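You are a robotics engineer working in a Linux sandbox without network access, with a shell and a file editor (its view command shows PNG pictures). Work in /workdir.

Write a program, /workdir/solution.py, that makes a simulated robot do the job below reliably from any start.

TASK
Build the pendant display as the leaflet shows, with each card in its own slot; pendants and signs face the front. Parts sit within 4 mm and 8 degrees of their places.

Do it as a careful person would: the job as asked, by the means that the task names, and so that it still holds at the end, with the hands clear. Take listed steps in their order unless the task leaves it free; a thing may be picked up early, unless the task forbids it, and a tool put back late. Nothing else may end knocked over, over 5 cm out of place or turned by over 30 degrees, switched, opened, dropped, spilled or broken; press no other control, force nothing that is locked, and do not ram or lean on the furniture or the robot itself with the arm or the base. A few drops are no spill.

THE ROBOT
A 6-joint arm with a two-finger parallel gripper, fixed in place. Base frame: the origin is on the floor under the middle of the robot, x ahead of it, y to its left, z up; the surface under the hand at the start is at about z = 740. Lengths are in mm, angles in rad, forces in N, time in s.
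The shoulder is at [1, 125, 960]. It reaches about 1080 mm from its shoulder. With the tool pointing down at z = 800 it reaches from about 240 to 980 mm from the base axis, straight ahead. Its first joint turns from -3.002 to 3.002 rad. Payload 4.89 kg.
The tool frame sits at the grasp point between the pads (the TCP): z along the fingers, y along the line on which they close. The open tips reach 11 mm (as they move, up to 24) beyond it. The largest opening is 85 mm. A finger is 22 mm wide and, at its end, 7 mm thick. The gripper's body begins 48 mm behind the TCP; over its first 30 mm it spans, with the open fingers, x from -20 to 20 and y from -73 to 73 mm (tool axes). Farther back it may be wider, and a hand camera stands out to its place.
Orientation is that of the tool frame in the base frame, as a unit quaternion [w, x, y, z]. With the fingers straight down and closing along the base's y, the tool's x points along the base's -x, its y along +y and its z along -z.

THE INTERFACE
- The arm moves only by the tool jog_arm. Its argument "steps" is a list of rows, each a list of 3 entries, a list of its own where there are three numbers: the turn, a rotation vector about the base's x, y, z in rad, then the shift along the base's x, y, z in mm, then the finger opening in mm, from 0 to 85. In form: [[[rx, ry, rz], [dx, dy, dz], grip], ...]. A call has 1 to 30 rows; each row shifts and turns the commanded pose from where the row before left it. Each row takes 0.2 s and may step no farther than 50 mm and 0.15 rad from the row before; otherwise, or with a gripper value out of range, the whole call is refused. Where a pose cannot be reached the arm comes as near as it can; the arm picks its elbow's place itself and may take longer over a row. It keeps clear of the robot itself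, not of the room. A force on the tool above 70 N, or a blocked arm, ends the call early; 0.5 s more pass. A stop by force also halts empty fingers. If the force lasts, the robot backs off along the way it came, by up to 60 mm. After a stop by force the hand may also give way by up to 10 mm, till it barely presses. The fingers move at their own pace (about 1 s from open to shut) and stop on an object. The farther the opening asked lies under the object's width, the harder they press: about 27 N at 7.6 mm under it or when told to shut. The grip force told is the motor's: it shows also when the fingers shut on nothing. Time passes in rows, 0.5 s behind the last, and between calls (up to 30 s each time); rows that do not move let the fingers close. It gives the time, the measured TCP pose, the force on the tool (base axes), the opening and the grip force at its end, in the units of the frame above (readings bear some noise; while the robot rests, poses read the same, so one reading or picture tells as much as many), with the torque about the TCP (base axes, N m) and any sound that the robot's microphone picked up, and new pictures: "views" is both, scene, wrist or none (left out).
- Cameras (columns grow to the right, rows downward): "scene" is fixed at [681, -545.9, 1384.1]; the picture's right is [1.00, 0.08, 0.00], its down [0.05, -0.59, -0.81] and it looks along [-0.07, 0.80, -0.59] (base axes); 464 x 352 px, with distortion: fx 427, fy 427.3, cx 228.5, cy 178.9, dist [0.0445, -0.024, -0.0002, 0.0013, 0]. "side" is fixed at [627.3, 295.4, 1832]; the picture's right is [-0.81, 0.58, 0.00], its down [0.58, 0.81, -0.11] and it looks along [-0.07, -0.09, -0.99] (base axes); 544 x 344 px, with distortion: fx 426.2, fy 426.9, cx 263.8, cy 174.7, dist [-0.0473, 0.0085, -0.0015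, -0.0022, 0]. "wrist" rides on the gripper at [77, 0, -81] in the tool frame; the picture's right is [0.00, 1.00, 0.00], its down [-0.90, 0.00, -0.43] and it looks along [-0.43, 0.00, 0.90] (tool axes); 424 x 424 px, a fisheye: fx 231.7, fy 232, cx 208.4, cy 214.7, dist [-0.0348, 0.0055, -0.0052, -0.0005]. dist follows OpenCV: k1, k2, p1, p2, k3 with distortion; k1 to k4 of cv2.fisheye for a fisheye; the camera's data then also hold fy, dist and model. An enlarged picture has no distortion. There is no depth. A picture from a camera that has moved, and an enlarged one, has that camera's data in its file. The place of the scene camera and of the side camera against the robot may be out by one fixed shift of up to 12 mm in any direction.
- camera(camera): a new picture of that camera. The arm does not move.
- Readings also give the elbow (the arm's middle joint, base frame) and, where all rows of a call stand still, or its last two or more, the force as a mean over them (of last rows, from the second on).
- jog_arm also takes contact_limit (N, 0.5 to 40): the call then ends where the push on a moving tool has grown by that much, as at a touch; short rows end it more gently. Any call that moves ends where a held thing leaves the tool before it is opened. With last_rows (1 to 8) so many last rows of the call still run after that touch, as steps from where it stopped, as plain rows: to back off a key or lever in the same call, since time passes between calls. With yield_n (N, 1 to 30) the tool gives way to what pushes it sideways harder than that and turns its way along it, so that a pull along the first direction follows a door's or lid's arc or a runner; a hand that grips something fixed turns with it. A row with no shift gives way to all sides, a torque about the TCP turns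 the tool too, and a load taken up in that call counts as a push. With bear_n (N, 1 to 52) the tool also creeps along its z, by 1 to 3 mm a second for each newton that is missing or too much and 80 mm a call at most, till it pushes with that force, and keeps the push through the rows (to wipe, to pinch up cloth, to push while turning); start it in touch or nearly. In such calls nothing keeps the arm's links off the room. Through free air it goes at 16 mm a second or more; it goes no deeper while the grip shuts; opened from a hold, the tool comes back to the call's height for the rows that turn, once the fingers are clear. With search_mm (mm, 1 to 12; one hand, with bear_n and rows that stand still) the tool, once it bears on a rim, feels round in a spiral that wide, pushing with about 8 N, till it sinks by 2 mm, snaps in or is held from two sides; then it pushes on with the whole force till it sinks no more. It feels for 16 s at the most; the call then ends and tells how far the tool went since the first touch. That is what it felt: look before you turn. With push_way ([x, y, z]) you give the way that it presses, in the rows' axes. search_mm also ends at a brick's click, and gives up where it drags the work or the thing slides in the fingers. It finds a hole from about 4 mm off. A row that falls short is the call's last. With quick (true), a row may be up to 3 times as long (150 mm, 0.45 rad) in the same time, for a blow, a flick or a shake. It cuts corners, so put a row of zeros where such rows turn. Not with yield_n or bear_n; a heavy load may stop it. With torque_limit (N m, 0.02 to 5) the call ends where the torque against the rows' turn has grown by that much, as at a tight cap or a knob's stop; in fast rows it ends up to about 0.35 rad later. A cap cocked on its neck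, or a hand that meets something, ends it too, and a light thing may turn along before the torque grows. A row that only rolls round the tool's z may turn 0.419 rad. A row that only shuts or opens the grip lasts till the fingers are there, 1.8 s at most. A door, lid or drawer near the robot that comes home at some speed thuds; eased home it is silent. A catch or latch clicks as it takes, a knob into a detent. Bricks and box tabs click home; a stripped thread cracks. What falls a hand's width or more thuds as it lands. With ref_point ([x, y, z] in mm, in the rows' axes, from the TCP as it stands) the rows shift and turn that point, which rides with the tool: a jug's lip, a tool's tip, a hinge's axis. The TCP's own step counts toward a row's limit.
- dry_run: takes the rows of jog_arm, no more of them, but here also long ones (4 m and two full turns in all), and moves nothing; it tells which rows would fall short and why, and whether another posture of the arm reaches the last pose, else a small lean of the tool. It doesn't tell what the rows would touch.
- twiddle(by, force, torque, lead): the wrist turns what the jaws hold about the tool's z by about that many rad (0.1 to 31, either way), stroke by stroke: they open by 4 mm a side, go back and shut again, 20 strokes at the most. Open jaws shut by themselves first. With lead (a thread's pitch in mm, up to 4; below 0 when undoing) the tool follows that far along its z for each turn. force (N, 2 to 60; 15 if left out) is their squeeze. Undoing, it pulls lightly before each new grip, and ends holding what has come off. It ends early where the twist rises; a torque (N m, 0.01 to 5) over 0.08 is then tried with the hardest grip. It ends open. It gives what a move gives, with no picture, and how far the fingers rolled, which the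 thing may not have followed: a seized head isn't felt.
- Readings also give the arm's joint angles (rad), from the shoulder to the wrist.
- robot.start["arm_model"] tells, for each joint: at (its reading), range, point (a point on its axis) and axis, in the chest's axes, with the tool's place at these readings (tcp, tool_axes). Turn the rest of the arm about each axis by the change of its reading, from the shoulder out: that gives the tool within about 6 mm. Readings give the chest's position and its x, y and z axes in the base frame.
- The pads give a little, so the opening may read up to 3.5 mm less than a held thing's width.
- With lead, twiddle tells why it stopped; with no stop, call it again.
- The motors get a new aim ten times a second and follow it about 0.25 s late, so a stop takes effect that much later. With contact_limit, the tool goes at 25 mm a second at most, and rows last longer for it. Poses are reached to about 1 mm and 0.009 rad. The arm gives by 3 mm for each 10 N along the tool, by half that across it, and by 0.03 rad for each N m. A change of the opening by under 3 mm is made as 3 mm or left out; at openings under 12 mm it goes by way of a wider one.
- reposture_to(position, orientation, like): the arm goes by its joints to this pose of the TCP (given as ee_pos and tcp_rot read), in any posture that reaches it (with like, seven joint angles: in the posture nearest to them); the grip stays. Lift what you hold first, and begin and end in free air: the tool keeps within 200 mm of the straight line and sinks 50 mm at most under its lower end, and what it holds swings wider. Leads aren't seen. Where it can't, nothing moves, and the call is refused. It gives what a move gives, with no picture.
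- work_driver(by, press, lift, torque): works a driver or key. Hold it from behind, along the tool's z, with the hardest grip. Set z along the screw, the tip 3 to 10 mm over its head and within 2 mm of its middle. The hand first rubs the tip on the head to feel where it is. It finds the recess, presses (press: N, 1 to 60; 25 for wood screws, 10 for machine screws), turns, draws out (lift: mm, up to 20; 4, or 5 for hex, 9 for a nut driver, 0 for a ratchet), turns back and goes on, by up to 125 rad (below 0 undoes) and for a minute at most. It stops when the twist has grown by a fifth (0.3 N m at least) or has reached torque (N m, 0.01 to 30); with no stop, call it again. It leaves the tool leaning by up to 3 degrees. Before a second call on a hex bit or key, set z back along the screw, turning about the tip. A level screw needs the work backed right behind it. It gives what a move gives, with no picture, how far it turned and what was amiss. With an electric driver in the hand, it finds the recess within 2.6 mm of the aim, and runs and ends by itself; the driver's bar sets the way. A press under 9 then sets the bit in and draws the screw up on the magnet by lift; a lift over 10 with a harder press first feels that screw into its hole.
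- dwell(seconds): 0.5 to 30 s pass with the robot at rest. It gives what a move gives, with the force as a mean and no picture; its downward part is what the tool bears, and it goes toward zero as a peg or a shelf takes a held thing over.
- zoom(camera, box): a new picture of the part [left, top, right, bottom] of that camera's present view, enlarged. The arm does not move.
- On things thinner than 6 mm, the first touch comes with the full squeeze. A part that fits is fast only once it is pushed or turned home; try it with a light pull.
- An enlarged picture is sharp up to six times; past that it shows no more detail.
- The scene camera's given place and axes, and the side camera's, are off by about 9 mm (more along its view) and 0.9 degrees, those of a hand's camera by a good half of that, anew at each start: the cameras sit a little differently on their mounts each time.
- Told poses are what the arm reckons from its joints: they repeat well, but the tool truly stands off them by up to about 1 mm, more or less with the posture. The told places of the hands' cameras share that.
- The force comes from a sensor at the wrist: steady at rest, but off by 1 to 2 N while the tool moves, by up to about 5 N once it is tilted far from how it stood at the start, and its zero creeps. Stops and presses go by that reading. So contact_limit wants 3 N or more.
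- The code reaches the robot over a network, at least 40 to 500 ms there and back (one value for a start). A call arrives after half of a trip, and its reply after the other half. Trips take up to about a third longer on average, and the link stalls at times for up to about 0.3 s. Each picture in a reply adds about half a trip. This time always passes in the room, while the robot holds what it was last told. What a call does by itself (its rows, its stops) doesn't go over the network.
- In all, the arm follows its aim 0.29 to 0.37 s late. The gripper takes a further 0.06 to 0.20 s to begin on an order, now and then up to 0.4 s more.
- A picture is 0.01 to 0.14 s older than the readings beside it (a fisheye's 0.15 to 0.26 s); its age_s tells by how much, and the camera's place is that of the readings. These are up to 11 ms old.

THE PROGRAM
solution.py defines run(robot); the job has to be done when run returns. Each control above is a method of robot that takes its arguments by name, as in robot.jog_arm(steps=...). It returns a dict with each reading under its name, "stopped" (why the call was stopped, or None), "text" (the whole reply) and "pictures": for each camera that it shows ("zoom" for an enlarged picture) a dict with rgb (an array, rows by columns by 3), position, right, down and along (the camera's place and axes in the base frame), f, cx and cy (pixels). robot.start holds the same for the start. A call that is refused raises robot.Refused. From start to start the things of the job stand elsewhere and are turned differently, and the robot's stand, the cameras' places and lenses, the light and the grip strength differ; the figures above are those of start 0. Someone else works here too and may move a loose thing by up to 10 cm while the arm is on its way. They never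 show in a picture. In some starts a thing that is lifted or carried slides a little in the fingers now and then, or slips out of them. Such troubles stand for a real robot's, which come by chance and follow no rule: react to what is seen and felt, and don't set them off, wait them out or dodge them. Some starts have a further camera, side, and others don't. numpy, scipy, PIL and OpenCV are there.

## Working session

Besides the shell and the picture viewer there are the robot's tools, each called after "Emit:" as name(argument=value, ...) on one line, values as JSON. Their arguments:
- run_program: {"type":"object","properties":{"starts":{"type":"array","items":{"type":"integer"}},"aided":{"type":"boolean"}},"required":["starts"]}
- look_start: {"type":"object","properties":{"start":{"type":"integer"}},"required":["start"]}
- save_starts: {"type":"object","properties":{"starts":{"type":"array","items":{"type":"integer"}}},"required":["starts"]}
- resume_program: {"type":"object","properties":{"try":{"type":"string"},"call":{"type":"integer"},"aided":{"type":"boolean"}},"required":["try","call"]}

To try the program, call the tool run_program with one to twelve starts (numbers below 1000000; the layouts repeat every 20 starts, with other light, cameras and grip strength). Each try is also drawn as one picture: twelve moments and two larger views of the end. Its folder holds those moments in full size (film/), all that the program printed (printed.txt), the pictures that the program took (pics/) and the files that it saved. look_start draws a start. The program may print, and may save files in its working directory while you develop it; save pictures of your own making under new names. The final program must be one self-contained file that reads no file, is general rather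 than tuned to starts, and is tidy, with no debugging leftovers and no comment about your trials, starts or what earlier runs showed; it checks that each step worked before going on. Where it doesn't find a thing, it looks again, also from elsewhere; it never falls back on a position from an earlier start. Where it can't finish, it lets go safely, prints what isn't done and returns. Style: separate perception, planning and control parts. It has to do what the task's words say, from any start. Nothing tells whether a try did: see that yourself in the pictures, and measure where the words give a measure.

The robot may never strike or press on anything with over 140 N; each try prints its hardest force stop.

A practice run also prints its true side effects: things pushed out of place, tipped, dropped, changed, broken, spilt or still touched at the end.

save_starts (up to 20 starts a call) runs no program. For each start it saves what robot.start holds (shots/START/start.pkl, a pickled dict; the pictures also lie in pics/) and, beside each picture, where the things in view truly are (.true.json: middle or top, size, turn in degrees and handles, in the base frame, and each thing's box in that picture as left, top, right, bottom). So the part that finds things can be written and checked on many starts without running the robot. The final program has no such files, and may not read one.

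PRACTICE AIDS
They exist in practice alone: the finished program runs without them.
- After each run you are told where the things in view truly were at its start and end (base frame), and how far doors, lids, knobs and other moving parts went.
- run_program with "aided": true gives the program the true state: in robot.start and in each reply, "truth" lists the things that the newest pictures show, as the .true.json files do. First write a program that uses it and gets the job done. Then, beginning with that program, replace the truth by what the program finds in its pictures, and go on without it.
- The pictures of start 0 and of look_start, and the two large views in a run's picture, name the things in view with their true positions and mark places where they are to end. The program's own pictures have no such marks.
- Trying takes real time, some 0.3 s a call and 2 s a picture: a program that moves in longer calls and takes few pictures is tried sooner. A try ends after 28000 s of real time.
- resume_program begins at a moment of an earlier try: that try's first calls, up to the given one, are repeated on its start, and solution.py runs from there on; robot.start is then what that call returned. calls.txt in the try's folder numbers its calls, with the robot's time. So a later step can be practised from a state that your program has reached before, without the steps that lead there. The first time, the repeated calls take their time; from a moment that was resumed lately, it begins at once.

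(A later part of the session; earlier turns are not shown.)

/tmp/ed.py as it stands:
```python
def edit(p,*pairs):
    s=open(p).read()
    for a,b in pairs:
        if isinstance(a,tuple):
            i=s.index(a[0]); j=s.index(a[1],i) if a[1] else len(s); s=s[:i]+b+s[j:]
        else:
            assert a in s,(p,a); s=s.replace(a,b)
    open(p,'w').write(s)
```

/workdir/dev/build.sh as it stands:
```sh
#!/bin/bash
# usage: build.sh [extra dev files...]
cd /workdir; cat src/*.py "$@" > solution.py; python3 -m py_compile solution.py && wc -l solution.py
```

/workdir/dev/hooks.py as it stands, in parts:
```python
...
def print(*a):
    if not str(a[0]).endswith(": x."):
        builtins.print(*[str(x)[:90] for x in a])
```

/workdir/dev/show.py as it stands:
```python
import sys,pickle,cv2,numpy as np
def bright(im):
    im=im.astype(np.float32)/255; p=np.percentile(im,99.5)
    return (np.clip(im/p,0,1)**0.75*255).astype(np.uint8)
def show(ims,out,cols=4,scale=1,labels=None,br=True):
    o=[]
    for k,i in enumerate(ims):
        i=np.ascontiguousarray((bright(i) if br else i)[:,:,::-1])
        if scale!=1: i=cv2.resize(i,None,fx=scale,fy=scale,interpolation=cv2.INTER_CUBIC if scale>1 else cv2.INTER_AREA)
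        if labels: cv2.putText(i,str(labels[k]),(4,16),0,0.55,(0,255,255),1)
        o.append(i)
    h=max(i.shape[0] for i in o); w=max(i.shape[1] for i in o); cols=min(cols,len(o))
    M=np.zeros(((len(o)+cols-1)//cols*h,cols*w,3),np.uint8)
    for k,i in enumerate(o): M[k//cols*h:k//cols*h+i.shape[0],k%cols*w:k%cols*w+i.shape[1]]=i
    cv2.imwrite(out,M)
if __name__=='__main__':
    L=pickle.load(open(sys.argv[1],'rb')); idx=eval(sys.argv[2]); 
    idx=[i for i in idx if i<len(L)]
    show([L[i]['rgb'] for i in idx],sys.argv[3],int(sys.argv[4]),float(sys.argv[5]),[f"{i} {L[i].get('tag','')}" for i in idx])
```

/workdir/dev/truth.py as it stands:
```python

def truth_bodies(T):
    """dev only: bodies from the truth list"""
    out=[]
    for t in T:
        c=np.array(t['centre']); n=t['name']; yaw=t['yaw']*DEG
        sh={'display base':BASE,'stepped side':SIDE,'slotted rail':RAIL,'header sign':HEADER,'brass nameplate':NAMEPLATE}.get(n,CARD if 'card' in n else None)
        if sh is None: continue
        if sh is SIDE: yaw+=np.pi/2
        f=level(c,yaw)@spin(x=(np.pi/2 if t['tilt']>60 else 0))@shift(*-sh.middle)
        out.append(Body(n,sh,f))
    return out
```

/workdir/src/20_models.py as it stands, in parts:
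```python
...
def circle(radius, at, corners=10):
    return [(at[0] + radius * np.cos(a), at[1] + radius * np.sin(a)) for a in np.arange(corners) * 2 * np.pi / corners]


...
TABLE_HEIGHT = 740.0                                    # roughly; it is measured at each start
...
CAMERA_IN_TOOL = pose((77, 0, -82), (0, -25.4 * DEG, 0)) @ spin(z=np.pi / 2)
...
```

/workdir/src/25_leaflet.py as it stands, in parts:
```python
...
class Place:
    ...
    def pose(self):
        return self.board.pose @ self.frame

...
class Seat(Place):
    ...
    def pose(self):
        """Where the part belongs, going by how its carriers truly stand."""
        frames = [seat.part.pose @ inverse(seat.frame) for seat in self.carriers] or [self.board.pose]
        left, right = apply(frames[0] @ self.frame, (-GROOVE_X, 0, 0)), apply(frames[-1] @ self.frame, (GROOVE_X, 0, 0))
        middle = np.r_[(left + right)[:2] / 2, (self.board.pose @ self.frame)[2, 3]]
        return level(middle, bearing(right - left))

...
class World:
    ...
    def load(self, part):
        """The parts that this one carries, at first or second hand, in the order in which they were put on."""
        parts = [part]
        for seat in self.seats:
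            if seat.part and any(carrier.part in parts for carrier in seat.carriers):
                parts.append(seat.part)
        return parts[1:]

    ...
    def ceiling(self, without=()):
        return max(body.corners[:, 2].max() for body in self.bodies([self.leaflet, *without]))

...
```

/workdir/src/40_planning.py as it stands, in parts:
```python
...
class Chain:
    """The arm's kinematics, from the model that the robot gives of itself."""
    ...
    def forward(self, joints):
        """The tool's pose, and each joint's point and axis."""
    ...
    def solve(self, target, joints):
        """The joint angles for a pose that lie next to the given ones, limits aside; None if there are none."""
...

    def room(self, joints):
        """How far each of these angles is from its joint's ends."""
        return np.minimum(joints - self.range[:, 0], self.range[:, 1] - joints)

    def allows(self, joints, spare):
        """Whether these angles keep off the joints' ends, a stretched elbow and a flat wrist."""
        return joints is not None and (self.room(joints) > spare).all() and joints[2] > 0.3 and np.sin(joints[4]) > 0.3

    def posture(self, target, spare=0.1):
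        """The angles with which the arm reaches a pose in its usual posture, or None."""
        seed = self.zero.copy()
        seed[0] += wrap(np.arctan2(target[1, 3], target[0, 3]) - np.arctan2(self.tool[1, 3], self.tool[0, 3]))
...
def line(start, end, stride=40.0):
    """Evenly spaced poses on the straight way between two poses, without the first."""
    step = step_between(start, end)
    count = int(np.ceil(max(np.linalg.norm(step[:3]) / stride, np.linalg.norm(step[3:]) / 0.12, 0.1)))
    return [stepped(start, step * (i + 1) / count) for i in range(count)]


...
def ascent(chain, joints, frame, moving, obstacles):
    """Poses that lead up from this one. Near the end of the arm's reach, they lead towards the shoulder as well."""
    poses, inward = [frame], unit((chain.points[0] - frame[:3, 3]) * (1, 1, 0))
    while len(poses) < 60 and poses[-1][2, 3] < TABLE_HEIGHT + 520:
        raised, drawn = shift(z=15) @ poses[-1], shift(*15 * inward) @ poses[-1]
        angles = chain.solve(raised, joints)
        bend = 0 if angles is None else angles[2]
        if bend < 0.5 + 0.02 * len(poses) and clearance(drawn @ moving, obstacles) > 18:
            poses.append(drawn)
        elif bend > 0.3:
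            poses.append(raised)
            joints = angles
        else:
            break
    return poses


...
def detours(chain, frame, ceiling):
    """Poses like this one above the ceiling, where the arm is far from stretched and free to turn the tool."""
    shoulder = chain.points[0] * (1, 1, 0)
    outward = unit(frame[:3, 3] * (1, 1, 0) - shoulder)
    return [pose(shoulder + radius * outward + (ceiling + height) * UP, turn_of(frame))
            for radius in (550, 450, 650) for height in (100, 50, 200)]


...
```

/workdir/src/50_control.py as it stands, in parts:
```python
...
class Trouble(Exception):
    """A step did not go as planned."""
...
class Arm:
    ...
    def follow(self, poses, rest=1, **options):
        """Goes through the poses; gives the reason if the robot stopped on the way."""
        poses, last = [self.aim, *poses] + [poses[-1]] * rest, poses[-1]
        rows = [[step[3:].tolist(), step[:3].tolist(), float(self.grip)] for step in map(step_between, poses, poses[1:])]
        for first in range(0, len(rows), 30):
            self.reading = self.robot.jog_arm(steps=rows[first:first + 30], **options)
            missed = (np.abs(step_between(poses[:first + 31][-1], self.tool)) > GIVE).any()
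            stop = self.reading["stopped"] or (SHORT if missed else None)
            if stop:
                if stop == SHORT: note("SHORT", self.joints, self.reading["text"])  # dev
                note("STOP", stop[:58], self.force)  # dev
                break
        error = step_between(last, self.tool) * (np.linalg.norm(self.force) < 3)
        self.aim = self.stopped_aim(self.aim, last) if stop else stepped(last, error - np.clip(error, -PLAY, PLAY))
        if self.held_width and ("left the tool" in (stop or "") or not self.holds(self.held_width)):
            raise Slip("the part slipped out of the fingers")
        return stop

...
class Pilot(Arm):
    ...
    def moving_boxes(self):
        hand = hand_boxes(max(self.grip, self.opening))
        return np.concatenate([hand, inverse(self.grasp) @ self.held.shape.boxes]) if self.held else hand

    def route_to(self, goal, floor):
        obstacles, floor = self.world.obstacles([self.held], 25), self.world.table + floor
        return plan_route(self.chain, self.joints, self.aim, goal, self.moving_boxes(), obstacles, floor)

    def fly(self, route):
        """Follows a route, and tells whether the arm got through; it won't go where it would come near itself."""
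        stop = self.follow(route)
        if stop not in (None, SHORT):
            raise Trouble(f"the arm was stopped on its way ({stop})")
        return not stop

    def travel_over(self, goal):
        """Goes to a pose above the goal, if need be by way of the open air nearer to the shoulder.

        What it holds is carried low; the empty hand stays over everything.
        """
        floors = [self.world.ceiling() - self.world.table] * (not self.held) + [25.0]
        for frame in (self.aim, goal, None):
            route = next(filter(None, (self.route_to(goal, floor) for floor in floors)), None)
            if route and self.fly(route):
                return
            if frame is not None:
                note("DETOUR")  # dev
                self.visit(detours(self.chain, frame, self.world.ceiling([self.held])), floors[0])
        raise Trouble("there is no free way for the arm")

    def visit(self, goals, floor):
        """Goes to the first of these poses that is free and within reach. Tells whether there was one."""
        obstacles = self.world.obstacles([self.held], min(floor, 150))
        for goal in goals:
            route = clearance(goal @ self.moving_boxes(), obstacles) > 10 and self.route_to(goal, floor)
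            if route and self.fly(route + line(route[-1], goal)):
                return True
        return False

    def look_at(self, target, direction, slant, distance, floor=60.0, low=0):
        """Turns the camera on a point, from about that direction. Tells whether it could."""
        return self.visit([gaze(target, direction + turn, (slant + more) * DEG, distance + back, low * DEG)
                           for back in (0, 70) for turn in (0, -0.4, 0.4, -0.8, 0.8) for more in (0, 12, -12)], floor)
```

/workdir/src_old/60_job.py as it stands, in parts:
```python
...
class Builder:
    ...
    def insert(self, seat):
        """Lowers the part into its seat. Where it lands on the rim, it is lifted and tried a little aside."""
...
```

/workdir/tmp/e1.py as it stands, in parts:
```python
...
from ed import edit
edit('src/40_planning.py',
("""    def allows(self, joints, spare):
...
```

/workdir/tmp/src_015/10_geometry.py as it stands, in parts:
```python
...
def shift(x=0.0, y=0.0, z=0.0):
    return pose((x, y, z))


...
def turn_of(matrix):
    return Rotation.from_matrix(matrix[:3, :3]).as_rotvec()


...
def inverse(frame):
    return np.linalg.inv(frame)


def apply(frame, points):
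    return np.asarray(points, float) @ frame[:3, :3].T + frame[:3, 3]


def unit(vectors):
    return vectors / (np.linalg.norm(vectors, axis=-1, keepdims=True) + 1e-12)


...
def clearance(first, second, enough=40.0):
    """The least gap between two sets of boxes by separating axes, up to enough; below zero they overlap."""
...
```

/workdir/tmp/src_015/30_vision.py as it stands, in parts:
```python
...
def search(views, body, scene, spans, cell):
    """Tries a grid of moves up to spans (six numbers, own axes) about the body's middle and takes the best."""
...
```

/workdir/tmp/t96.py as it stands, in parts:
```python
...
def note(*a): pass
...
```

View /workdir/runs/029_start104/film.png

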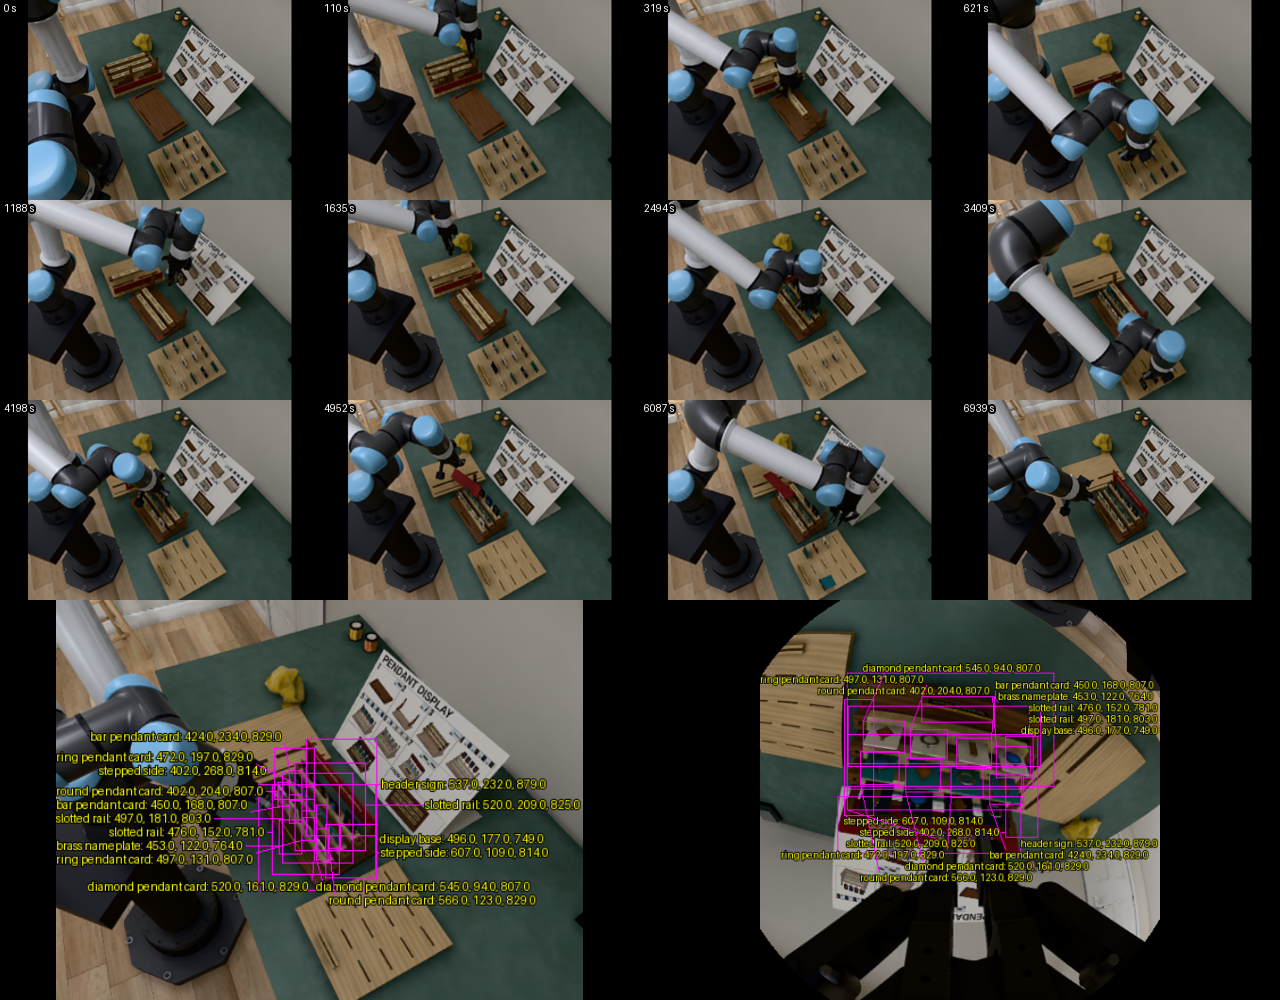

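```bash
cd /workdir; sed -i 's/note("SHORT", self.joints, self.reading\["text"\])/note("SHORT", self.joints, [l[-75:] for l in self.reading["text"].split("\\n") if "out of reach" in l])/' src/50_control.py; cat > tmp/t102.py <<'E'
exec(open('/workdir/dev/load.py').read())
import re
st=pickle.load(open('shots/104/start.pkl','rb')); chain=Chain(st)
txt=open('runs/029_start104/notes.txt').read()
J=[]
for m in re.finditer(r'SHORT \[([^\]]*)\](.*?)STOP',txt,re.S):
    j=np.array(m[1].split(),float); why=re.search(r'row \d+: ([^;]*)',m[2])
    if why and all(np.abs(j-k).max()>0.05 for k,_ in J): J.append((j,why[1]))
print(len(re.findall('SHORT',txt)), len(J), set(w for _,w in J))
print(chain.points, chain.axes, chain.zero)
for j,w in J:
    k=j.copy(); k[0]=0; t,p,a=chain.forward(k)
    print(j[1:], 'w1',p[3].round(),'w2',p[4].round(),'w3',p[5].round(),'tcp',t[:3,3].round(),'cam',(t@CAMERA_IN_TOOL)[:3,3].round())
E
python3 tmp/t102.py | cut -c1-200
```

```text
168 8 {"the arm would meet the robot's body"}
[[  60.1    0.1  960.3]
 [ 162.1   93.1  960.3]
 [  90.9  -23.3 1383.6]
 [ 350.1 -307.7 1308.9]
 [ 444.  -222.2 1308.9]
 [ 511.3 -296.1 1208.9]] [[ 0.     0.     1.   ]
 [ 0.739  0.674  0.   ]
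 [ 0.739  0.674  0.   ]
 [-0.739 -0.674  0.   ]
 [-0.674  0.739  0.   ]
 [-0.     0.    -1.   ]] [-0.832  0.09   1.673  1.762  1.571 -0.832]
[-0.279  2.206  2.082  2.309  1.353] w1 [ 310.    7. 1232.] w2 [ 310.  134. 1232.] w3 [ 421.   67. 1175.] tcp [ 437.  -29. 1071.] cam [ 419.   82. 1078.]
[-0.279  2.087  2.239  2.08   0.805] w1 [ 324.    7. 1277.] w2 [ 324.  134. 1277.] w3 [ 451.   85. 1239.] tcp [ 503.   16. 1127.] cam [ 436.  104. 1145.]
[-0.44   2.227  2.157  1.922  0.747] w1 [ 262.    7. 1261.] w2 [ 262.  134. 1261.] w3 [ 389.  100. 1209.] tcp [ 437.   51. 1085.] cam [ 363.  128. 1120.]
[-0.401  2.173  2.103  1.957  0.822] w1 [ 278.    7. 1273.] w2 [ 278.  134. 1273.] w3 [ 403.   96. 1218.] tcp [ 446.   43. 1094.] cam [ 378.  126. 1128.]
[-0.492  2.489  2.384  1.672  0.25 ] w1 [ 216.    7. 1173.] w2 [ 216.  134. 1173.] w3 [ 346.  124. 1118.] tcp [400. 110. 988.] cam [ 301.  137. 1033.]
[-0.848  2.449  2.175  1.567 -0.009] w1 [ 133.    7. 1230.] w2 [ 133.  134. 1230.] w3 [ 271.  134. 1200.] tcp [ 349.  135. 1081.] cam [ 239.  134. 1108.]
[-0.572  2.417  2.225  1.602  0.075] w1 [ 207.    7. 1211.] w2 [ 207.  134. 1211.] w3 [ 337.  131. 1156.] tcp [ 390.  126. 1024.] cam [ 288.  135. 1071.]
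[-0.761  2.356  2.051  1.576  0.012] w1 [ 159.    7. 1259.] w2 [ 159.  134. 1259.] w3 [ 293.  134. 1213.] tcp [ 355.  133. 1085.] cam [ 250.  134. 1125.]
```

```bash
cd /workdir; cat > dev/probe.py <<'E'


def run(robot):
    import pickle
    chain = Chain(robot.start)
    rng = np.random.default_rng(1)
    w, x, y, z = robot.start["tcp_rot"]
    here = pose(robot.start["ee_pos"], Rotation.from_quat([x, y, z, w]).as_rotvec())
    out = []
    while len(out) < 350:
        j = np.array([rng.uniform(-1.6, 1.6), rng.uniform(-0.9, 0.25), rng.uniform(1.3, 2.75), 0, rng.uniform(1.1, 2.0), rng.uniform(-2.5, 2.5)])
        j[3] = j[1] + j[2] + rng.uniform(-0.6, 0.6)
        t = chain.forward(j)[0]
        if not 790 < t[2, 3] < 1300:
            continue
        a, b = chain.zero, j
        poses = [here] + [chain.forward(a + (b - a) * s)[0] for s in np.linspace(0, 1, 9)[1:]]
        rows = [[s[3:].tolist(), s[:3].tolist(), 60.0] for s in map(step_between, poses, poses[1:])]
        try:
            r = robot.dry_run(steps=rows)
        except robot.Refused as e:
            print("refused", e)
            continue
        if len(out) < 2:
            print({k: v for k, v in r.items()})
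        out.append((a, b, r["text"]))
    pickle.dump((robot.start["arm_model"], {k: robot.start[k] for k in ("chest position", "chest axes")}, out), open("probe.pkl", "wb"))
E
dev/build.sh dev/probe.py
```

```text
2595 solution.py
```

Emit:
run_program(starts=[104,7], aided=true)

```text
start 104: the program ran to its end; ended at 31 s after 350 calls; force stops 0; side effects: none; picture: runs/030_start104/film.png
truly, at the start (base frame, mm): display base middle [490.0, 184.0, 749.0], turned -36.0 degrees; stepped side middle [252.0, 291.0, 810.0], turned -45.0 degrees; stepped side middle [359.0, 399.0, 810.0], turned -45.0 degrees; slotted rail middle [195.0, 455.0, 767.0], turned 45.0 degrees; slotted rail middle [232.0, 419.0, 767.0], turned 45.0 degrees; slotted rail middle [269.0, 382.0, 767.0], turned 45.0 degrees; header sign middle [341.0, 310.0, 773.0], turned -135.0 degrees; brass nameplate middle [626.0, -101.0, 773.0], turned -43.0 degrees; round pendant card middle [728.0, 9.0, 775.0], turned -43.0 degrees; bar pendant card middle [711.0, -116.0, 775.0], turned -43.0 degrees; ring pendant card middle [711.0, 96.0, 775.0], turned -43.0 degrees; diamond pendant card middle [693.0, -29.0, 775.0], turned -43.0 degrees; bar pendant card middle [605.0, -18.0, 775.0], turned -43.0 degrees; ring pendant card middle [817.0, -1.0, 775.0], turned -43.0 degrees; diamond pendant card middle [746.0, -78.0, 775.0], turned -43.0 degrees; round pendant card middle [640.0, 20.0, 775.0], turned -43.0 degrees
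truly, at the end (base frame, mm): display base middle [490.0, 184.0, 749.0], turned -36.0 degrees; stepped side middle [252.0, 291.0, 810.0], turned -45.0 degrees; stepped side middle [359.0, 399.0, 810.0], turned -45.0 degrees; slotted rail middle [195.0, 455.0, 767.0], turned 45.0 degrees; slotted rail middle [232.0, 419.0, 767.0], turned 45.0 degrees; slotted rail middle [269.0, 382.0, 767.0], turned 45.0 degrees; header sign middle [341.0, 310.0, 773.0], turned -135.0 degrees; brass nameplate middle [626.0, -101.0, 773.0], turned -43.0 degrees; round pendant card middle [728.0, 9.0, 775.0], turned -43.0 degrees; bar pendant card middle [711.0, -116.0, 775.0], turned -43.0 degrees; ring pendant card middle [711.0, 96.0, 775.0], turned -43.0 degrees; diamond pendant card middle [693.0, -29.0, 775.0], turned -43.0 degrees; bar pendant card middle [605.0, -18.0, 775.0], turned -43.0 degrees; ring pendant card middle [817.0, -1.0, 775.0], turned -43.0 degrees; diamond pendant card middle [746.0, -78.0, 775.0], turned -43.0 degrees; round pendant card middle [640.0, 20.0, 775.0], turned -43.0 degrees
y 69.0 mm and 0.052 rad; no clear posture reaches the last pose from here; it does with the tool turned by [-0.244, 0.035, 0.105] rad about the base axes)", 'truth': [{'name': 'display base', 'centre': [490.0, 184.0, 749.0], 'size': [290.0, 170.0, 18.0], 'yaw': -36.0, 'tilt': 0, 'foot_top_z': [740.0, 758.0]}, {'name': 'stepped side', 'centre': [252.0, 291.0, 810.0], 'size': [12.0, 124.0, 132.0], 'yaw': -45.0, 'tilt': 0, 'foot_top_z': [744.0, 876.0]}, {'name': 'stepped side', 'centre': [359.0, 399.0, 810.0], 'size': [12.0, 124.0, 132.0], 'yaw': -45.0, 'tilt': 0, 'foot_top_z': [744.0, 876.0]}, {'name': 'slotted rail', 'centre': [195.0, 455.0, 767.0], 'size': [280.0, 24.0, 18.0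], 'yaw': 45.0, 'tilt': 0, 'foot_top_z': [758.0, 776.0]}, {'name': 'slotted rail', 'centre': [232.0, 419.0, 767.0], 'size': [280.0, 24.0, 18.0], 'yaw': 45.0, 'tilt': 0, 'foot_top_z': [758.0, 776.0]}, {'name': 'slotted rail', 'centre': [269.0, 382.0, 767.0], 'size': [280.0, 24.0, 18.0], 'yaw': 45.0, 'tilt': 0, 'foot_top_z': [758.0, 776.0]}, {'name': 'header sign', 'centre': [341.0, 310.0, 773.0], 'size': [284.0, 4.0, 58.0], 'yaw': -135.0, 'tilt': 0, 'foot_top_z': [744.0, 802.0]}, {'name': 'brass nameplate', 'centre': [626.0, -101.0, 773.0], 'size': [100.0, 3.0, 32.0], 'yaw': -43.0, 'tilt': 0, 'foot_top_z': [757.0, 789.0]}, {'name': 'round pendant card', 'centre': [728.0, 9.0, 775.0], 'size': [44.0, 5.0, 62.0], 'yaw': -43.0, 'tilt': 3, 'foot_top_z': [744.0, 806.0]}, {'name': 'bar pendant card', 'centre': [711.0, -116.0, 775.0], 'size': [44.0, 4.0, 62.0], 'yaw': -43.0, 'tilt': 3, 'foot_top_z': [744.0, 806.0]}, {'name': 'ring pendant card', 'centre': [711.0, 96.0, 775.0], 'size': [44.0, 4.0, 62.0], 'yaw': -43.0, 'tilt': 3, 'foot_top_z': [744.0, 806.0]}, {'name': 'diamond pendant card', 'centre': [693.0, -29.0, 775.0], 'size': [44.0, 4.0, 62.0], 'yaw': -43.0, 'tilt': 3, 'foot_top_z': [744.0, 806.0]}, {'name': 'bar pendant card', 'centre': [605.0, -18.0, 775.0], 'size': [44.0, 4.0, 62.0], 'yaw': -43.0, 'tilt': 3, 'foot_top_z': [744.0, 806.0]}, {'name': 'ring pendant card', 'centre': [817.0, -1.0, 775.0], 'size': [44.0, 4.0, 62.0], 'yaw': -43.0, 'tilt': 3, 'foot_top_z': [744.0, 806.0]}, {'name': 'diamond pendant card', 'centre': [746.0, -78.0, 775.0], 'size': [44.0, 4.0, 62.0], 'yaw': -43.0, 'tilt': 3, 'foot_top_z': [744.0, 806.0]}, {'name': 'round pendant card', 'centre': [640.0, 20.0, 775.0], 'size': [44.0, 5.0, 62.0], 'yaw': -43.0, 'tilt': 3, 'foot_top_z': [744.0, 806.0]}],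 'pictures': {}}

start 7: the program ran to its end; ended at 166 s after 350 calls; force stops 0; side effects: none; picture: runs/030_start7/film.png
truly, at the start (base frame, mm): display base middle [566.0, 321.0, 749.0], turned -44.0 degrees; stepped side middle [322.0, 433.0, 810.0], turned -45.0 degrees; stepped side middle [430.0, 540.0, 810.0], turned -45.0 degrees; slotted rail middle [266.0, 597.0, 767.0], turned 45.0 degrees; slotted rail middle [303.0, 560.0, 767.0], turned 45.0 degrees; slotted rail middle [339.0, 523.0, 767.0], turned 45.0 degrees; header sign middle [412.0, 451.0, 773.0], turned -135.0 degrees; brass nameplate middle [684.0, 47.0, 773.0], turned -48.0 degrees; round pendant card middle [796.0, 146.0, 775.0], turned -48.0 degrees; bar pendant card middle [767.0, 24.0, 775.0], turned -48.0 degrees; ring pendant card middle [788.0, 235.0, 775.0], turned -48.0 degrees; diamond pendant card middle [758.0, 112.0, 775.0], turned -48.0 degrees; bar pendant card middle [671.0, 132.0, 775.0], turned -48.0 degrees; ring pendant card middle [883.0, 128.0, 775.0], turned -48.0 degrees; diamond pendant card middle [805.0, 59.0, 775.0], turned -48.0 degrees; round pendant card middle [709.0, 166.0, 775.0], turned -48.0 degrees
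truly, at the end (base frame, mm): display base middle [566.0, 321.0, 749.0], turned -44.0 degrees; stepped side middle [322.0, 433.0, 810.0], turned -45.0 degrees; stepped side middle [430.0, 540.0, 810.0], turned -45.0 degrees; slotted rail middle [266.0, 597.0, 767.0], turned 45.0 degrees; slotted rail middle [303.0, 560.0, 767.0], turned 45.0 degrees; slotted rail middle [339.0, 523.0, 767.0], turned 45.0 degrees; header sign middle [412.0, 451.0, 773.0], turned -135.0 degrees; brass nameplate middle [684.0, 47.0, 773.0], turned -48.0 degrees; round pendant card middle [796.0, 146.0, 775.0], turned -48.0 degrees; bar pendant card middle [767.0, 24.0, 775.0], turned -48.0 degrees; ring pendant card middle [788.0, 235.0, 775.0], turned -48.0 degrees; diamond pendant card middle [758.0, 112.0, 775.0], turned -48.0 degrees; bar pendant card middle [671.0, 132.0, 775.0], turned -48.0 degrees; ring pendant card middle [883.0, 128.0, 775.0], turned -48.0 degrees; diamond pendant card middle [805.0, 59.0, 775.0], turned -48.0 degrees; round pendant card middle [709.0, 166.0, 775.0], turned -48.0 degrees
by 7.0 mm and 0.017 rad; no clear posture reaches the last pose from here; it does with the tool turned by [-0.244, 0.035, 0.105] rad about the base axes)", 'truth': [{'name': 'display base', 'centre': [566.0, 321.0, 749.0], 'size': [290.0, 170.0, 18.0], 'yaw': -44.0, 'tilt': 0, 'foot_top_z': [740.0, 758.0]}, {'name': 'stepped side', 'centre': [322.0, 433.0, 810.0], 'size': [12.0, 124.0, 132.0], 'yaw': -45.0, 'tilt': 0, 'foot_top_z': [744.0, 876.0]}, {'name': 'stepped side', 'centre': [430.0, 540.0, 810.0], 'size': [12.0, 124.0, 132.0], 'yaw': -45.0, 'tilt': 0, 'foot_top_z': [744.0, 876.0]}, {'name': 'slotted rail', 'centre': [266.0, 597.0, 767.0], 'size': [280.0, 24.0, 18.0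], 'yaw': 45.0, 'tilt': 0, 'foot_top_z': [758.0, 776.0]}, {'name': 'slotted rail', 'centre': [303.0, 560.0, 767.0], 'size': [280.0, 24.0, 18.0], 'yaw': 45.0, 'tilt': 0, 'foot_top_z': [758.0, 776.0]}, {'name': 'slotted rail', 'centre': [339.0, 523.0, 767.0], 'size': [280.0, 24.0, 18.0], 'yaw': 45.0, 'tilt': 0, 'foot_top_z': [758.0, 776.0]}, {'name': 'header sign', 'centre': [412.0, 451.0, 773.0], 'size': [284.0, 4.0, 58.0], 'yaw': -135.0, 'tilt': 0, 'foot_top_z': [744.0, 802.0]}, {'name': 'brass nameplate', 'centre': [684.0, 47.0, 773.0], 'size': [100.0, 3.0, 32.0], 'yaw': -48.0, 'tilt': 0, 'foot_top_z': [757.0, 789.0]}, {'name': 'round pendant card', 'centre': [796.0, 146.0, 775.0], 'size': [44.0, 5.0, 62.0], 'yaw': -48.0, 'tilt': 3, 'foot_top_z': [744.0, 806.0]}, {'name': 'bar pendant card', 'centre': [767.0, 24.0, 775.0], 'size': [44.0, 4.0, 62.0], 'yaw': -48.0, 'tilt': 3, 'foot_top_z': [744.0, 806.0]}, {'name': 'ring pendant card', 'centre': [788.0, 235.0, 775.0], 'size': [44.0, 4.0, 62.0], 'yaw': -48.0, 'tilt': 3, 'foot_top_z': [744.0, 806.0]}, {'name': 'diamond pendant card', 'centre': [758.0, 112.0, 775.0], 'size': [44.0, 4.0, 62.0], 'yaw': -48.0, 'tilt': 3, 'foot_top_z': [744.0, 806.0]}, {'name': 'bar pendant card', 'centre': [671.0, 132.0, 775.0], 'size': [44.0, 4.0, 62.0], 'yaw': -48.0, 'tilt': 3, 'foot_top_z': [744.0, 806.0]}, {'name': 'ring pendant card', 'centre': [883.0, 128.0, 775.0], 'size': [44.0, 4.0, 62.0], 'yaw': -48.0, 'tilt': 3, 'foot_top_z': [744.0, 806.0]}, {'name': 'diamond pendant card', 'centre': [805.0, 59.0, 775.0], 'size': [44.0, 4.0, 62.0], 'yaw': -48.0, 'tilt': 3, 'foot_top_z': [744.0, 806.0]}, {'name': 'round pendant card', 'centre': [709.0, 166.0, 775.0], 'size': [44.0, 5.0, 62.0], 'yaw': -48.0, 'tilt': 3, 'foot_top_z': [744.0, 806.0]}],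 'pictures': {}}
```

```bash
cd /workdir; cat > tmp/t103.py <<'E'
exec(open('/workdir/dev/load.py').read())
import re
import matplotlib
E
python3 -c "import matplotlib" 2>&1 | tail -1; cat > tmp/t103.py <<'E'
exec(open('/workdir/dev/load.py').read())
import re
def data(d):
    am,ch,out=pickle.load(open(d+'/probe.pkl','rb')); chain=Chain(dict(ch,arm_model=am)); R=[]
    for a,b,t in out:
        why=re.findall(r'row (\d+): ([^;)]*)',t)
        first=int(why[0][0]) if why else 9
        for k in range(1,min(first,8)+1):
            R.append((a+(b-a)*k/8, why[0][1] if k==first else None))
    return chain,out,R
if __name__=='__main__':
  for d in ('runs/030_start104','runs/030_start7'):
    chain,out,R=data(d); print(chain.points[0],chain.zero)
    print([t[:330] for _,_,t in out[:3]])
    print(collections.Counter(w for _,w in R))
    im=np.full((700,1400,3),255,np.uint8)
    for j,w in R:
        t,p,a=chain.forward(j); c=(0,160,0) if w is None else (0,0,255) if 'body' in w else (255,0,0)
        cv2.circle(im,(int(350+j[0]*200),int(250-j[1]*450)),2 if w is None else 4,c,-1)
        cv2.circle(im,(int(1050+p[2][1]*-1.2),int(350-p[2][0]*1.2)),2 if w is None else 4,c,-1)
    cv2.imwrite('tmp/p_%s.png'%d.split('start')[1],im)
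  cv2.imwrite('tmp/a.png',cv2.resize(np.vstack([cv2.imread('tmp/p_104.png'),cv2.imread('tmp/p_7.png')]),None,fx=.75,fy=.75,interpolation=cv2.INTER_AREA))
E
python3 tmp/t103.py
```

```text
ModuleNotFoundError: No module named 'matplotlib'
[ 60.1   0.1 960.3] [-0.832  0.09   1.673  1.762  1.571 -0.832]
['every row is in reach', "would fall short: row 7, 8 (row 7: the arm would meet the robot's body; short by 69.0 mm and 0.052 rad; no clear posture reaches the last pose from here; it does with the tool turned by [-0.244, 0.035, 0.105] rad about the base axes)", 'every row is in reach']
Counter({None: 2669, "the arm would meet the robot's body": 71})
[ 60.   -0.2 960.1] [ 0.645 -0.055  1.891  1.834  1.571  0.645]
['every row is in reach', "would fall short: row 5, 6, 7, 8 (row 5: the arm would meet the robot's body; short by 7.0 mm and 0.017 rad; no clear posture reaches the last pose from here; it does with the tool turned by [-0.244, 0.035, 0.105] rad about the base axes)", 'every row is in reach']
Counter({None: 2534, "the arm would meet the robot's body": 72})
```

View /workdir/tmp/a.png

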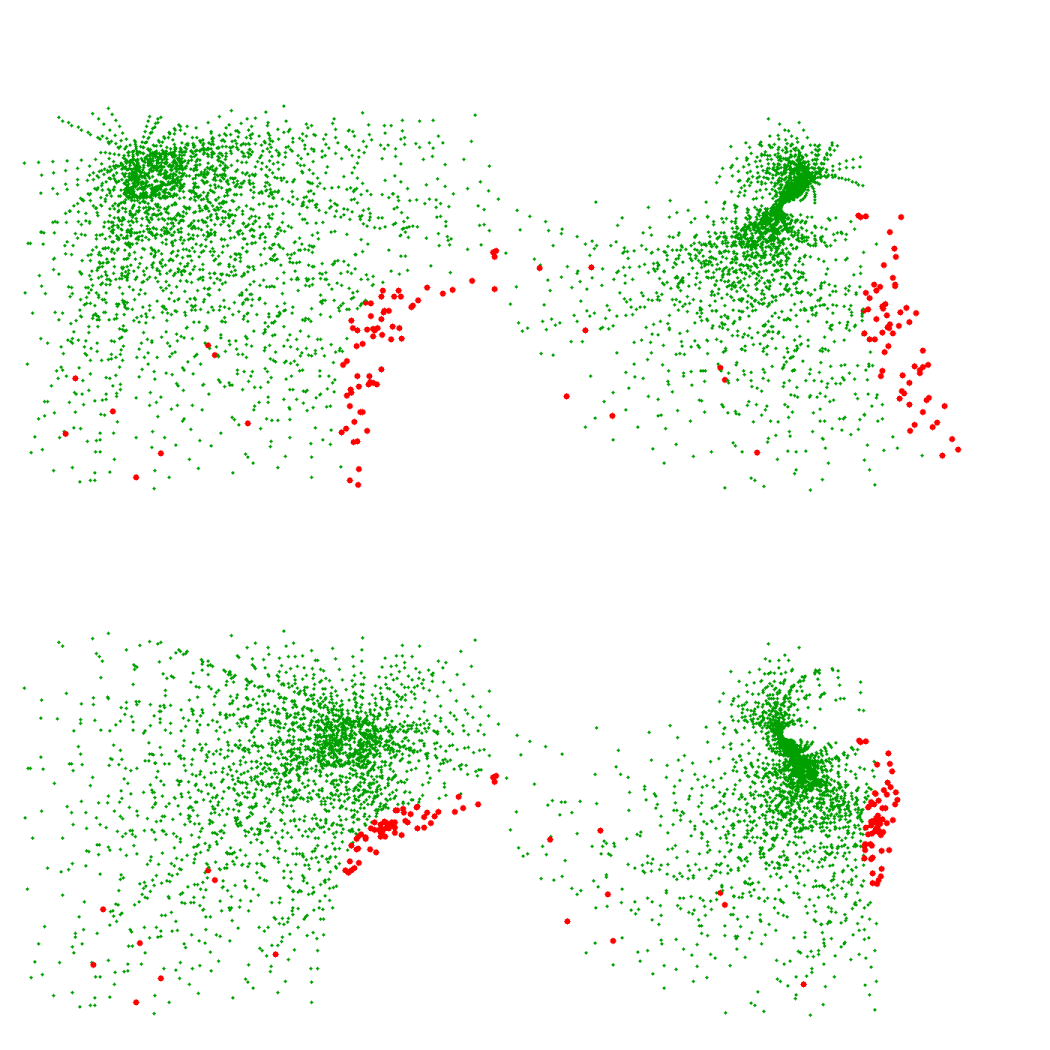

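```bash
cd /workdir; cat > tmp/t104.py <<'E'
exec(open('/workdir/tmp/t103.py').read().split("if __name__")[0])
A=[]
for d in ('runs/030_start104','runs/030_start7'):
    chain,out,R=data(d)
    for j,w in R:
        t,p,a=chain.forward(j); k=j.copy(); k[0]=0; t0,p0,_=chain.forward(k)
        A.append((w is not None,p[2],j,t0,p0))
for lo in range(-300,151,50):
    g=[a[1][1] for a in A if not a[0] and lo<=a[1][0]<lo+50]; r=sorted([a[1][1] for a in A if a[0] and lo<=a[1][0]<lo+50 and a[1][1]<-60])
    print(lo, g and round(min(g)), np.round(r[-2:]))
def seg(p,a,b):
    s=np.clip((p-a)@(b-a)/((b-a)@(b-a)),0,1); return np.linalg.norm(p-a-s*(b-a))
def feats(a):
    t,p=a[3],a[4]; top=p[2].copy(); top[1]=p[1][1]
    pts=np.array([t[:3,3],(t@CAMERA_IN_TOOL)[:3,3],apply(t,(0,0,-120)),p[4],p[5]])
    return np.array([min(seg(q,p[1],top) for q in pts), min(np.linalg.norm((q-p[0])) for q in pts)])
for a in A:
    if a[0] and a[1][1]>-80: print(a[2],a[3][:3,3].round(),feats(a).round())
G=np.array([feats(a) for a in A if not a[0]]); print(np.sort(G[:,0])[:12].round(),np.sort(G[:,1])[:12].round())
print({tuple(Chain(pickle.load(open('shots/%d/start.pkl'%k,'rb'))).points[0].round(-1)) for k in range(20)})
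import glob
for d in sorted(glob.glob('runs/024_*'))+sorted(glob.glob('runs/018_*')):
    L=pickle.load(open(d+'/log.pkl','rb')); chain=Chain(pickle.load(open('shots/%d/start.pkl'%(int(d.split('start')[1])%20),'rb'))); ys=[]
    for e in L:
        t=pose(e['position'],turn_of(np.array([e['right'],e['down'],e['along']]).T))@inverse(CAMERA_IN_TOOL); j=chain.posture(t,-0.1)
        if j is not None: ys.append(chain.forward(j)[1][2][1])
    print(d,np.sort(ys)[:5].round())
E
python3 tmp/t104.py | cut -c1-200
```

```text
-300 -26 []
-250 -150 [-190. -172.]
-200 -117 [-136. -125.]
-150 -100 [-100.  -95.]
-100 -92 [-85. -84.]
-50 -93 [-87. -87.]
0 -99 [-111. -100.]
50 -84 [-79. -79.]
100 -81 []
150 -13 []
[-0.677 -0.788  2.374  1.028  1.686  0.533] [108. 106. 997.] [ 68. 122.]
[-0.316 -0.496  2.712  1.662  1.253  0.569] [135. 210. 850.] [109. 219.]
[-1.247 -0.565  2.605  1.567  1.731  1.506] [162.  95. 884.] [135. 159.]
[-0.843 -0.86   2.417  1.152  1.955 -1.369] [134.  43. 997.] [126.  93.]
[-0.096 -0.698  2.531  1.364  1.908 -0.165] [152.  54. 935.] [121. 109.]
[-0.363 -0.469  2.553  1.524  1.741  2.058] [168.  93. 892.] [135. 158.]
[-1.311 -0.73   2.519  1.519  1.487  1.614] [191. 154. 933.] [135. 204.]
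[-1.    -0.664  2.401  1.288  1.916  0.921] [176.  52. 982.] [135. 129.]
[ 1.558 -0.188  2.201  1.776  1.147 -2.162] [380. 234. 972.] [317. 395.]
[-0.677 -0.788  2.374  1.028  1.686  0.533] [108. 106. 997.] [ 68. 122.]
[-0.316 -0.496  2.712  1.662  1.253  0.569] [135. 209. 850.] [109. 219.]
[-1.063 -0.583  2.632  1.576  1.731  1.691] [154.  95. 876.] [133. 158.]
[-0.843 -0.86   2.417  1.152  1.955 -1.369] [133.  43. 997.] [125.  93.]
[ 0.088 -0.717  2.558  1.373  1.908  0.02 ] [145.  54. 927.] [101. 106.]
[-0.363 -0.469  2.553  1.524  1.741  2.058] [167.  93. 892.] [135. 158.]
[-1.126 -0.748  2.547  1.528  1.486  1.798] [185. 154. 924.] [131. 202.]
[-0.815 -0.682  2.428  1.297  1.916  1.105] [169.  52. 973.] [127. 122.]
[ 1.558 -0.188  2.201  1.776  1.147 -2.162] [380. 233. 972.] [317. 395.]
[109. 119. 123. 132. 132. 136. 139. 139. 141. 147. 147. 150.] [136. 144. 147. 152. 159. 160. 160. 160. 161. 166. 168. 180.]
{(np.float64(60.0), np.float64(-0.0), np.float64(960.0))}
runs/024_start43 [-119. -110. -108. -104. -101.]
runs/024_start45 [-110. -104.  -99.  -99.  -94.]
runs/024_start48 [-84. -74. -72. -71. -66.]
runs/024_start50 [-48. -48. -47. -42. -35.]
runs/024_start52 [-40. -36. -30. -26. -25.]
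runs/024_start53 [-139. -131. -127. -125. -120.]
runs/024_start55 [-99. -94. -88. -87. -83.]
runs/024_start56 [-97. -92. -91. -85. -82.]
runs/024_start57 [-100.  -91.  -89.  -84.  -83.]
runs/024_start61 [-92. -84. -80. -80. -74.]
runs/018_start21 [-92. -83. -80. -80. -74.]
runs/018_start22 [-111. -107. -100.  -99.  -97.]
runs/018_start23 [-120. -111. -110. -107. -107.]
runs/018_start24 [-83. -73. -72. -72. -72.]
runs/018_start25 [-111. -105.  -99.  -99.  -94.]
runs/018_start26 [-72. -72. -69. -69. -66.]
runs/018_start27 [-34. -32. -25. -23. -22.]
runs/018_start29 [-66. -57. -54. -54. -52.]
```

```bash
cd /workdir; cat > tmp/e2.py <<'E'
import sys; sys.path.insert(0,'dev')
from ed import edit
edit('src/40_planning.py',
(("    def room(self, joints):","    def allows("),'''    def room(self, joints):
        """How far each angle is from its joint's ends and, last and in decimetres, the arm from the robot's body.

        The body bars the elbow from swinging out to the right, and the hand from coming close to the first axis.
        """
        tool, points, _ = self.forward(joints)
        behind, right = (points[0] - points[2])[:2]
        gap = min(76 + 0.42 * max(behind - 150, 0) - right, np.linalg.norm(tool[:2, 3] - points[0, :2]) - 240)
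        return np.r_[np.minimum(joints - self.range[:, 0], self.range[:, 1] - joints), gap / 100]

'''),
("keep off the joints' ends, a stretched elbow and a flat wrist.","keep off the joints' ends, the robot's body, a stretched elbow and a flat wrist."),
(('    """Poses that lead up from this one.','            poses.append(raised)'),'''    """Poses that lead up from this one. Near either end of the arm's reach, they lead towards its middle as well."""
    poses, inward = [frame], unit((chain.points[0] - frame[:3, 3]) * (1, 1, 0))
    while len(poses) < 60 and poses[-1][2, 3] < TABLE_HEIGHT + 520:
        raised = shift(z=15) @ poses[-1]
        angles = chain.solve(raised, joints)
        bend = 0 if angles is None else angles[2]
        draw = 15 if bend < 0.5 + 0.02 * len(poses) else -15 if chain.room(angles)[-1] < 0.2 else 0
        drawn = shift(*draw * inward) @ poses[-1]
        if draw and clearance(drawn @ moving, obstacles) > 18:
            poses.append(drawn)
        elif bend > 0.3:
'''))
edit('src/50_control.py',
(("        floors = [self.world.ceiling()","    def look_at("),'''        floors = [self.world.ceiling() - self.world.table] * (not self.held) + [25.0]
        for frame in (self.aim, goal, None):
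            route = next(filter(None, (self.route_to(goal, floor) for floor in floors)), None)
            if route and self.fly(route):
                return
            if frame is not None:
                self.detour(frame, floors[0])
        raise Trouble("there is no free way for the arm")

    def detour(self, frame, floor):
        note("DETOUR")  # dev
        return self.go_to_any(detours(self.chain, frame, self.world.ceiling([self.held])), floor)

    def go_to_any(self, goals, floor):
        """Goes straight to the first of these poses that there is a route to. Tells whether there was one."""
        for goal in goals:
            route = self.route_to(goal, floor)
            if route and self.fly(route + line(route[-1], goal)):
                return True
        return False

    def visit(self, goals, floor):
        """Goes to the first of these poses that is free and within reach. Tells whether there was one."""
        obstacles = self.world.obstacles([self.held], min(floor, 150))
        goals = [goal for goal in goals
                 if clearance(goal @ self.moving_boxes(), obstacles) > 10 and self.chain.posture(goal) is not None]
        return bool(goals) and (self.go_to_any(goals, floor) or self.detour(self.aim, floor) and self.go_to_any(goals, floor))

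'''),
("by way of the open air nearer to the shoulder.","by way of the open air in the middle of the arm's reach."))
E
python3 tmp/e2.py; cat tmp/t84.py | head -50; sed -n '/^def detours/,/^def plan_route/p' src/40_planning.py
```

```text
# offline: whole build with perfect execution; mode n = normal, u = one card dropped in/near display
exec(open('/workdir/tmp/t64.py').read().split("if __name__=='__main__':\n  rng")[0])
class P: pass
def builder(w,chain):
    b=Builder.__new__(Builder); b.world=w; b.pilot=P(); b.pilot.chain=chain
    b.steps, b.grudges = collections.Counter(), collections.defaultdict(collections.Counter)
    b.out=''
    def attempt(step,seat):
        w.unseat(step.part)
        if isinstance(step,Drag):
            step.part.pose=shift(*step.way)@step.part.pose; b.out+=' drag%s'%str(apply(inverse(w.base.pose),step.part.middle)[:2].round().astype(int).tolist()).replace(' ','')
            p=step.part
            bd=w.board_under(p); p.pose=shift(z=w.table+BOARD*bool(bd)-p.corners[:,2].min())@p.pose
        else:
            b.grudges[seat][step.place.frame.tobytes()] += 2 * (step.place is not seat)
            step.part.pose=step.place.pose
            if step.place is seat: seat.part=step.part
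            t=tag(step)
            if step.place is not seat or step.way.any() or step.cost>6: b.out+=' %s:%s%s'%(step.part.name.split()[-1][:4],t,'~%d'%np.linalg.norm(step.way) if step.way.any() else '')
            else: b.out+=' .'
    b.attempt=attempt
    b.surveyor=P(); b.surveyor.seek=lambda *a:None; b.surveyor.survey=lambda:None; b.surveyor.inspect=lambda *a:None
    return b
if __name__=='__main__':
  mode=sys.argv[1]
  for d in sys.argv[3:]:
    k=int(d.split('start')[-1])%20
    chain=Chain(pickle.load(open('shots/%d/start.pkl'%k,'rb'))); w=first_world(d); t=time.time()
    b=builder(w,chain); rng=np.random.default_rng([int(sys.argv[2]),int(d.split('start')[-1])])
    if mode!='n':
        n=int(rng.integers(5,17))
        for seat in w.seats[:n]:
            part=[p for p in w.loose if p.name==seat.kind][0]; part.pose=seat.pose; seat.part=part
        part=[p for p in w.loose if p.name==w.seats[n].kind][0]
        for _ in range(2000):
            c=apply(w.base.pose,(rng.uniform(-110,110),rng.uniform(-70,80),BOARD))
            part.pose=level(c,rng.uniform(-3,3))@stood(part.shape,spin(x=rng.choice([-1,1])*np.pi/2))
            if clearance(shift(z=0.5)@part.boxes,w.obstacles([part]))>0: break
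        b.out+='seat %d at %s'%(n,apply(inverse(w.base.pose),part.middle)[:2].round())
    import io,contextlib
    with contextlib.redirect_stdout(io.StringIO()): b.build()
    b.out=b.out.replace('card:rd(w2 0>0)','c').replace('rail:t(w24 0>0)','R').replace(' .','.').replace(' c c',' cc')
    b.out+=' leaflet %s'%apply(inverse(w.base.pose),w.leaflet.pose[:3,3])[:2].round()
    print(d[5:],b.out,'| missing',[s.name for s in w.seats if not s.part],'steps',sum(b.steps.values()),'%.0fs'%(time.time()-t),flush=True)
def detours(chain, frame, ceiling):
    """Poses like this one above the ceiling, where the arm is far from stretched and free to turn the tool."""
    shoulder = chain.points[0] * (1, 1, 0)
    outward = unit(frame[:3, 3] * (1, 1, 0) - shoulder)
    return [pose(shoulder + radius * outward + (ceiling + height) * UP, turn_of(frame))
            for radius in (550, 450, 650) for height in (100, 50, 200)]


def plan_route(chain, joints, start, end, moving, obstacles, floor):
```

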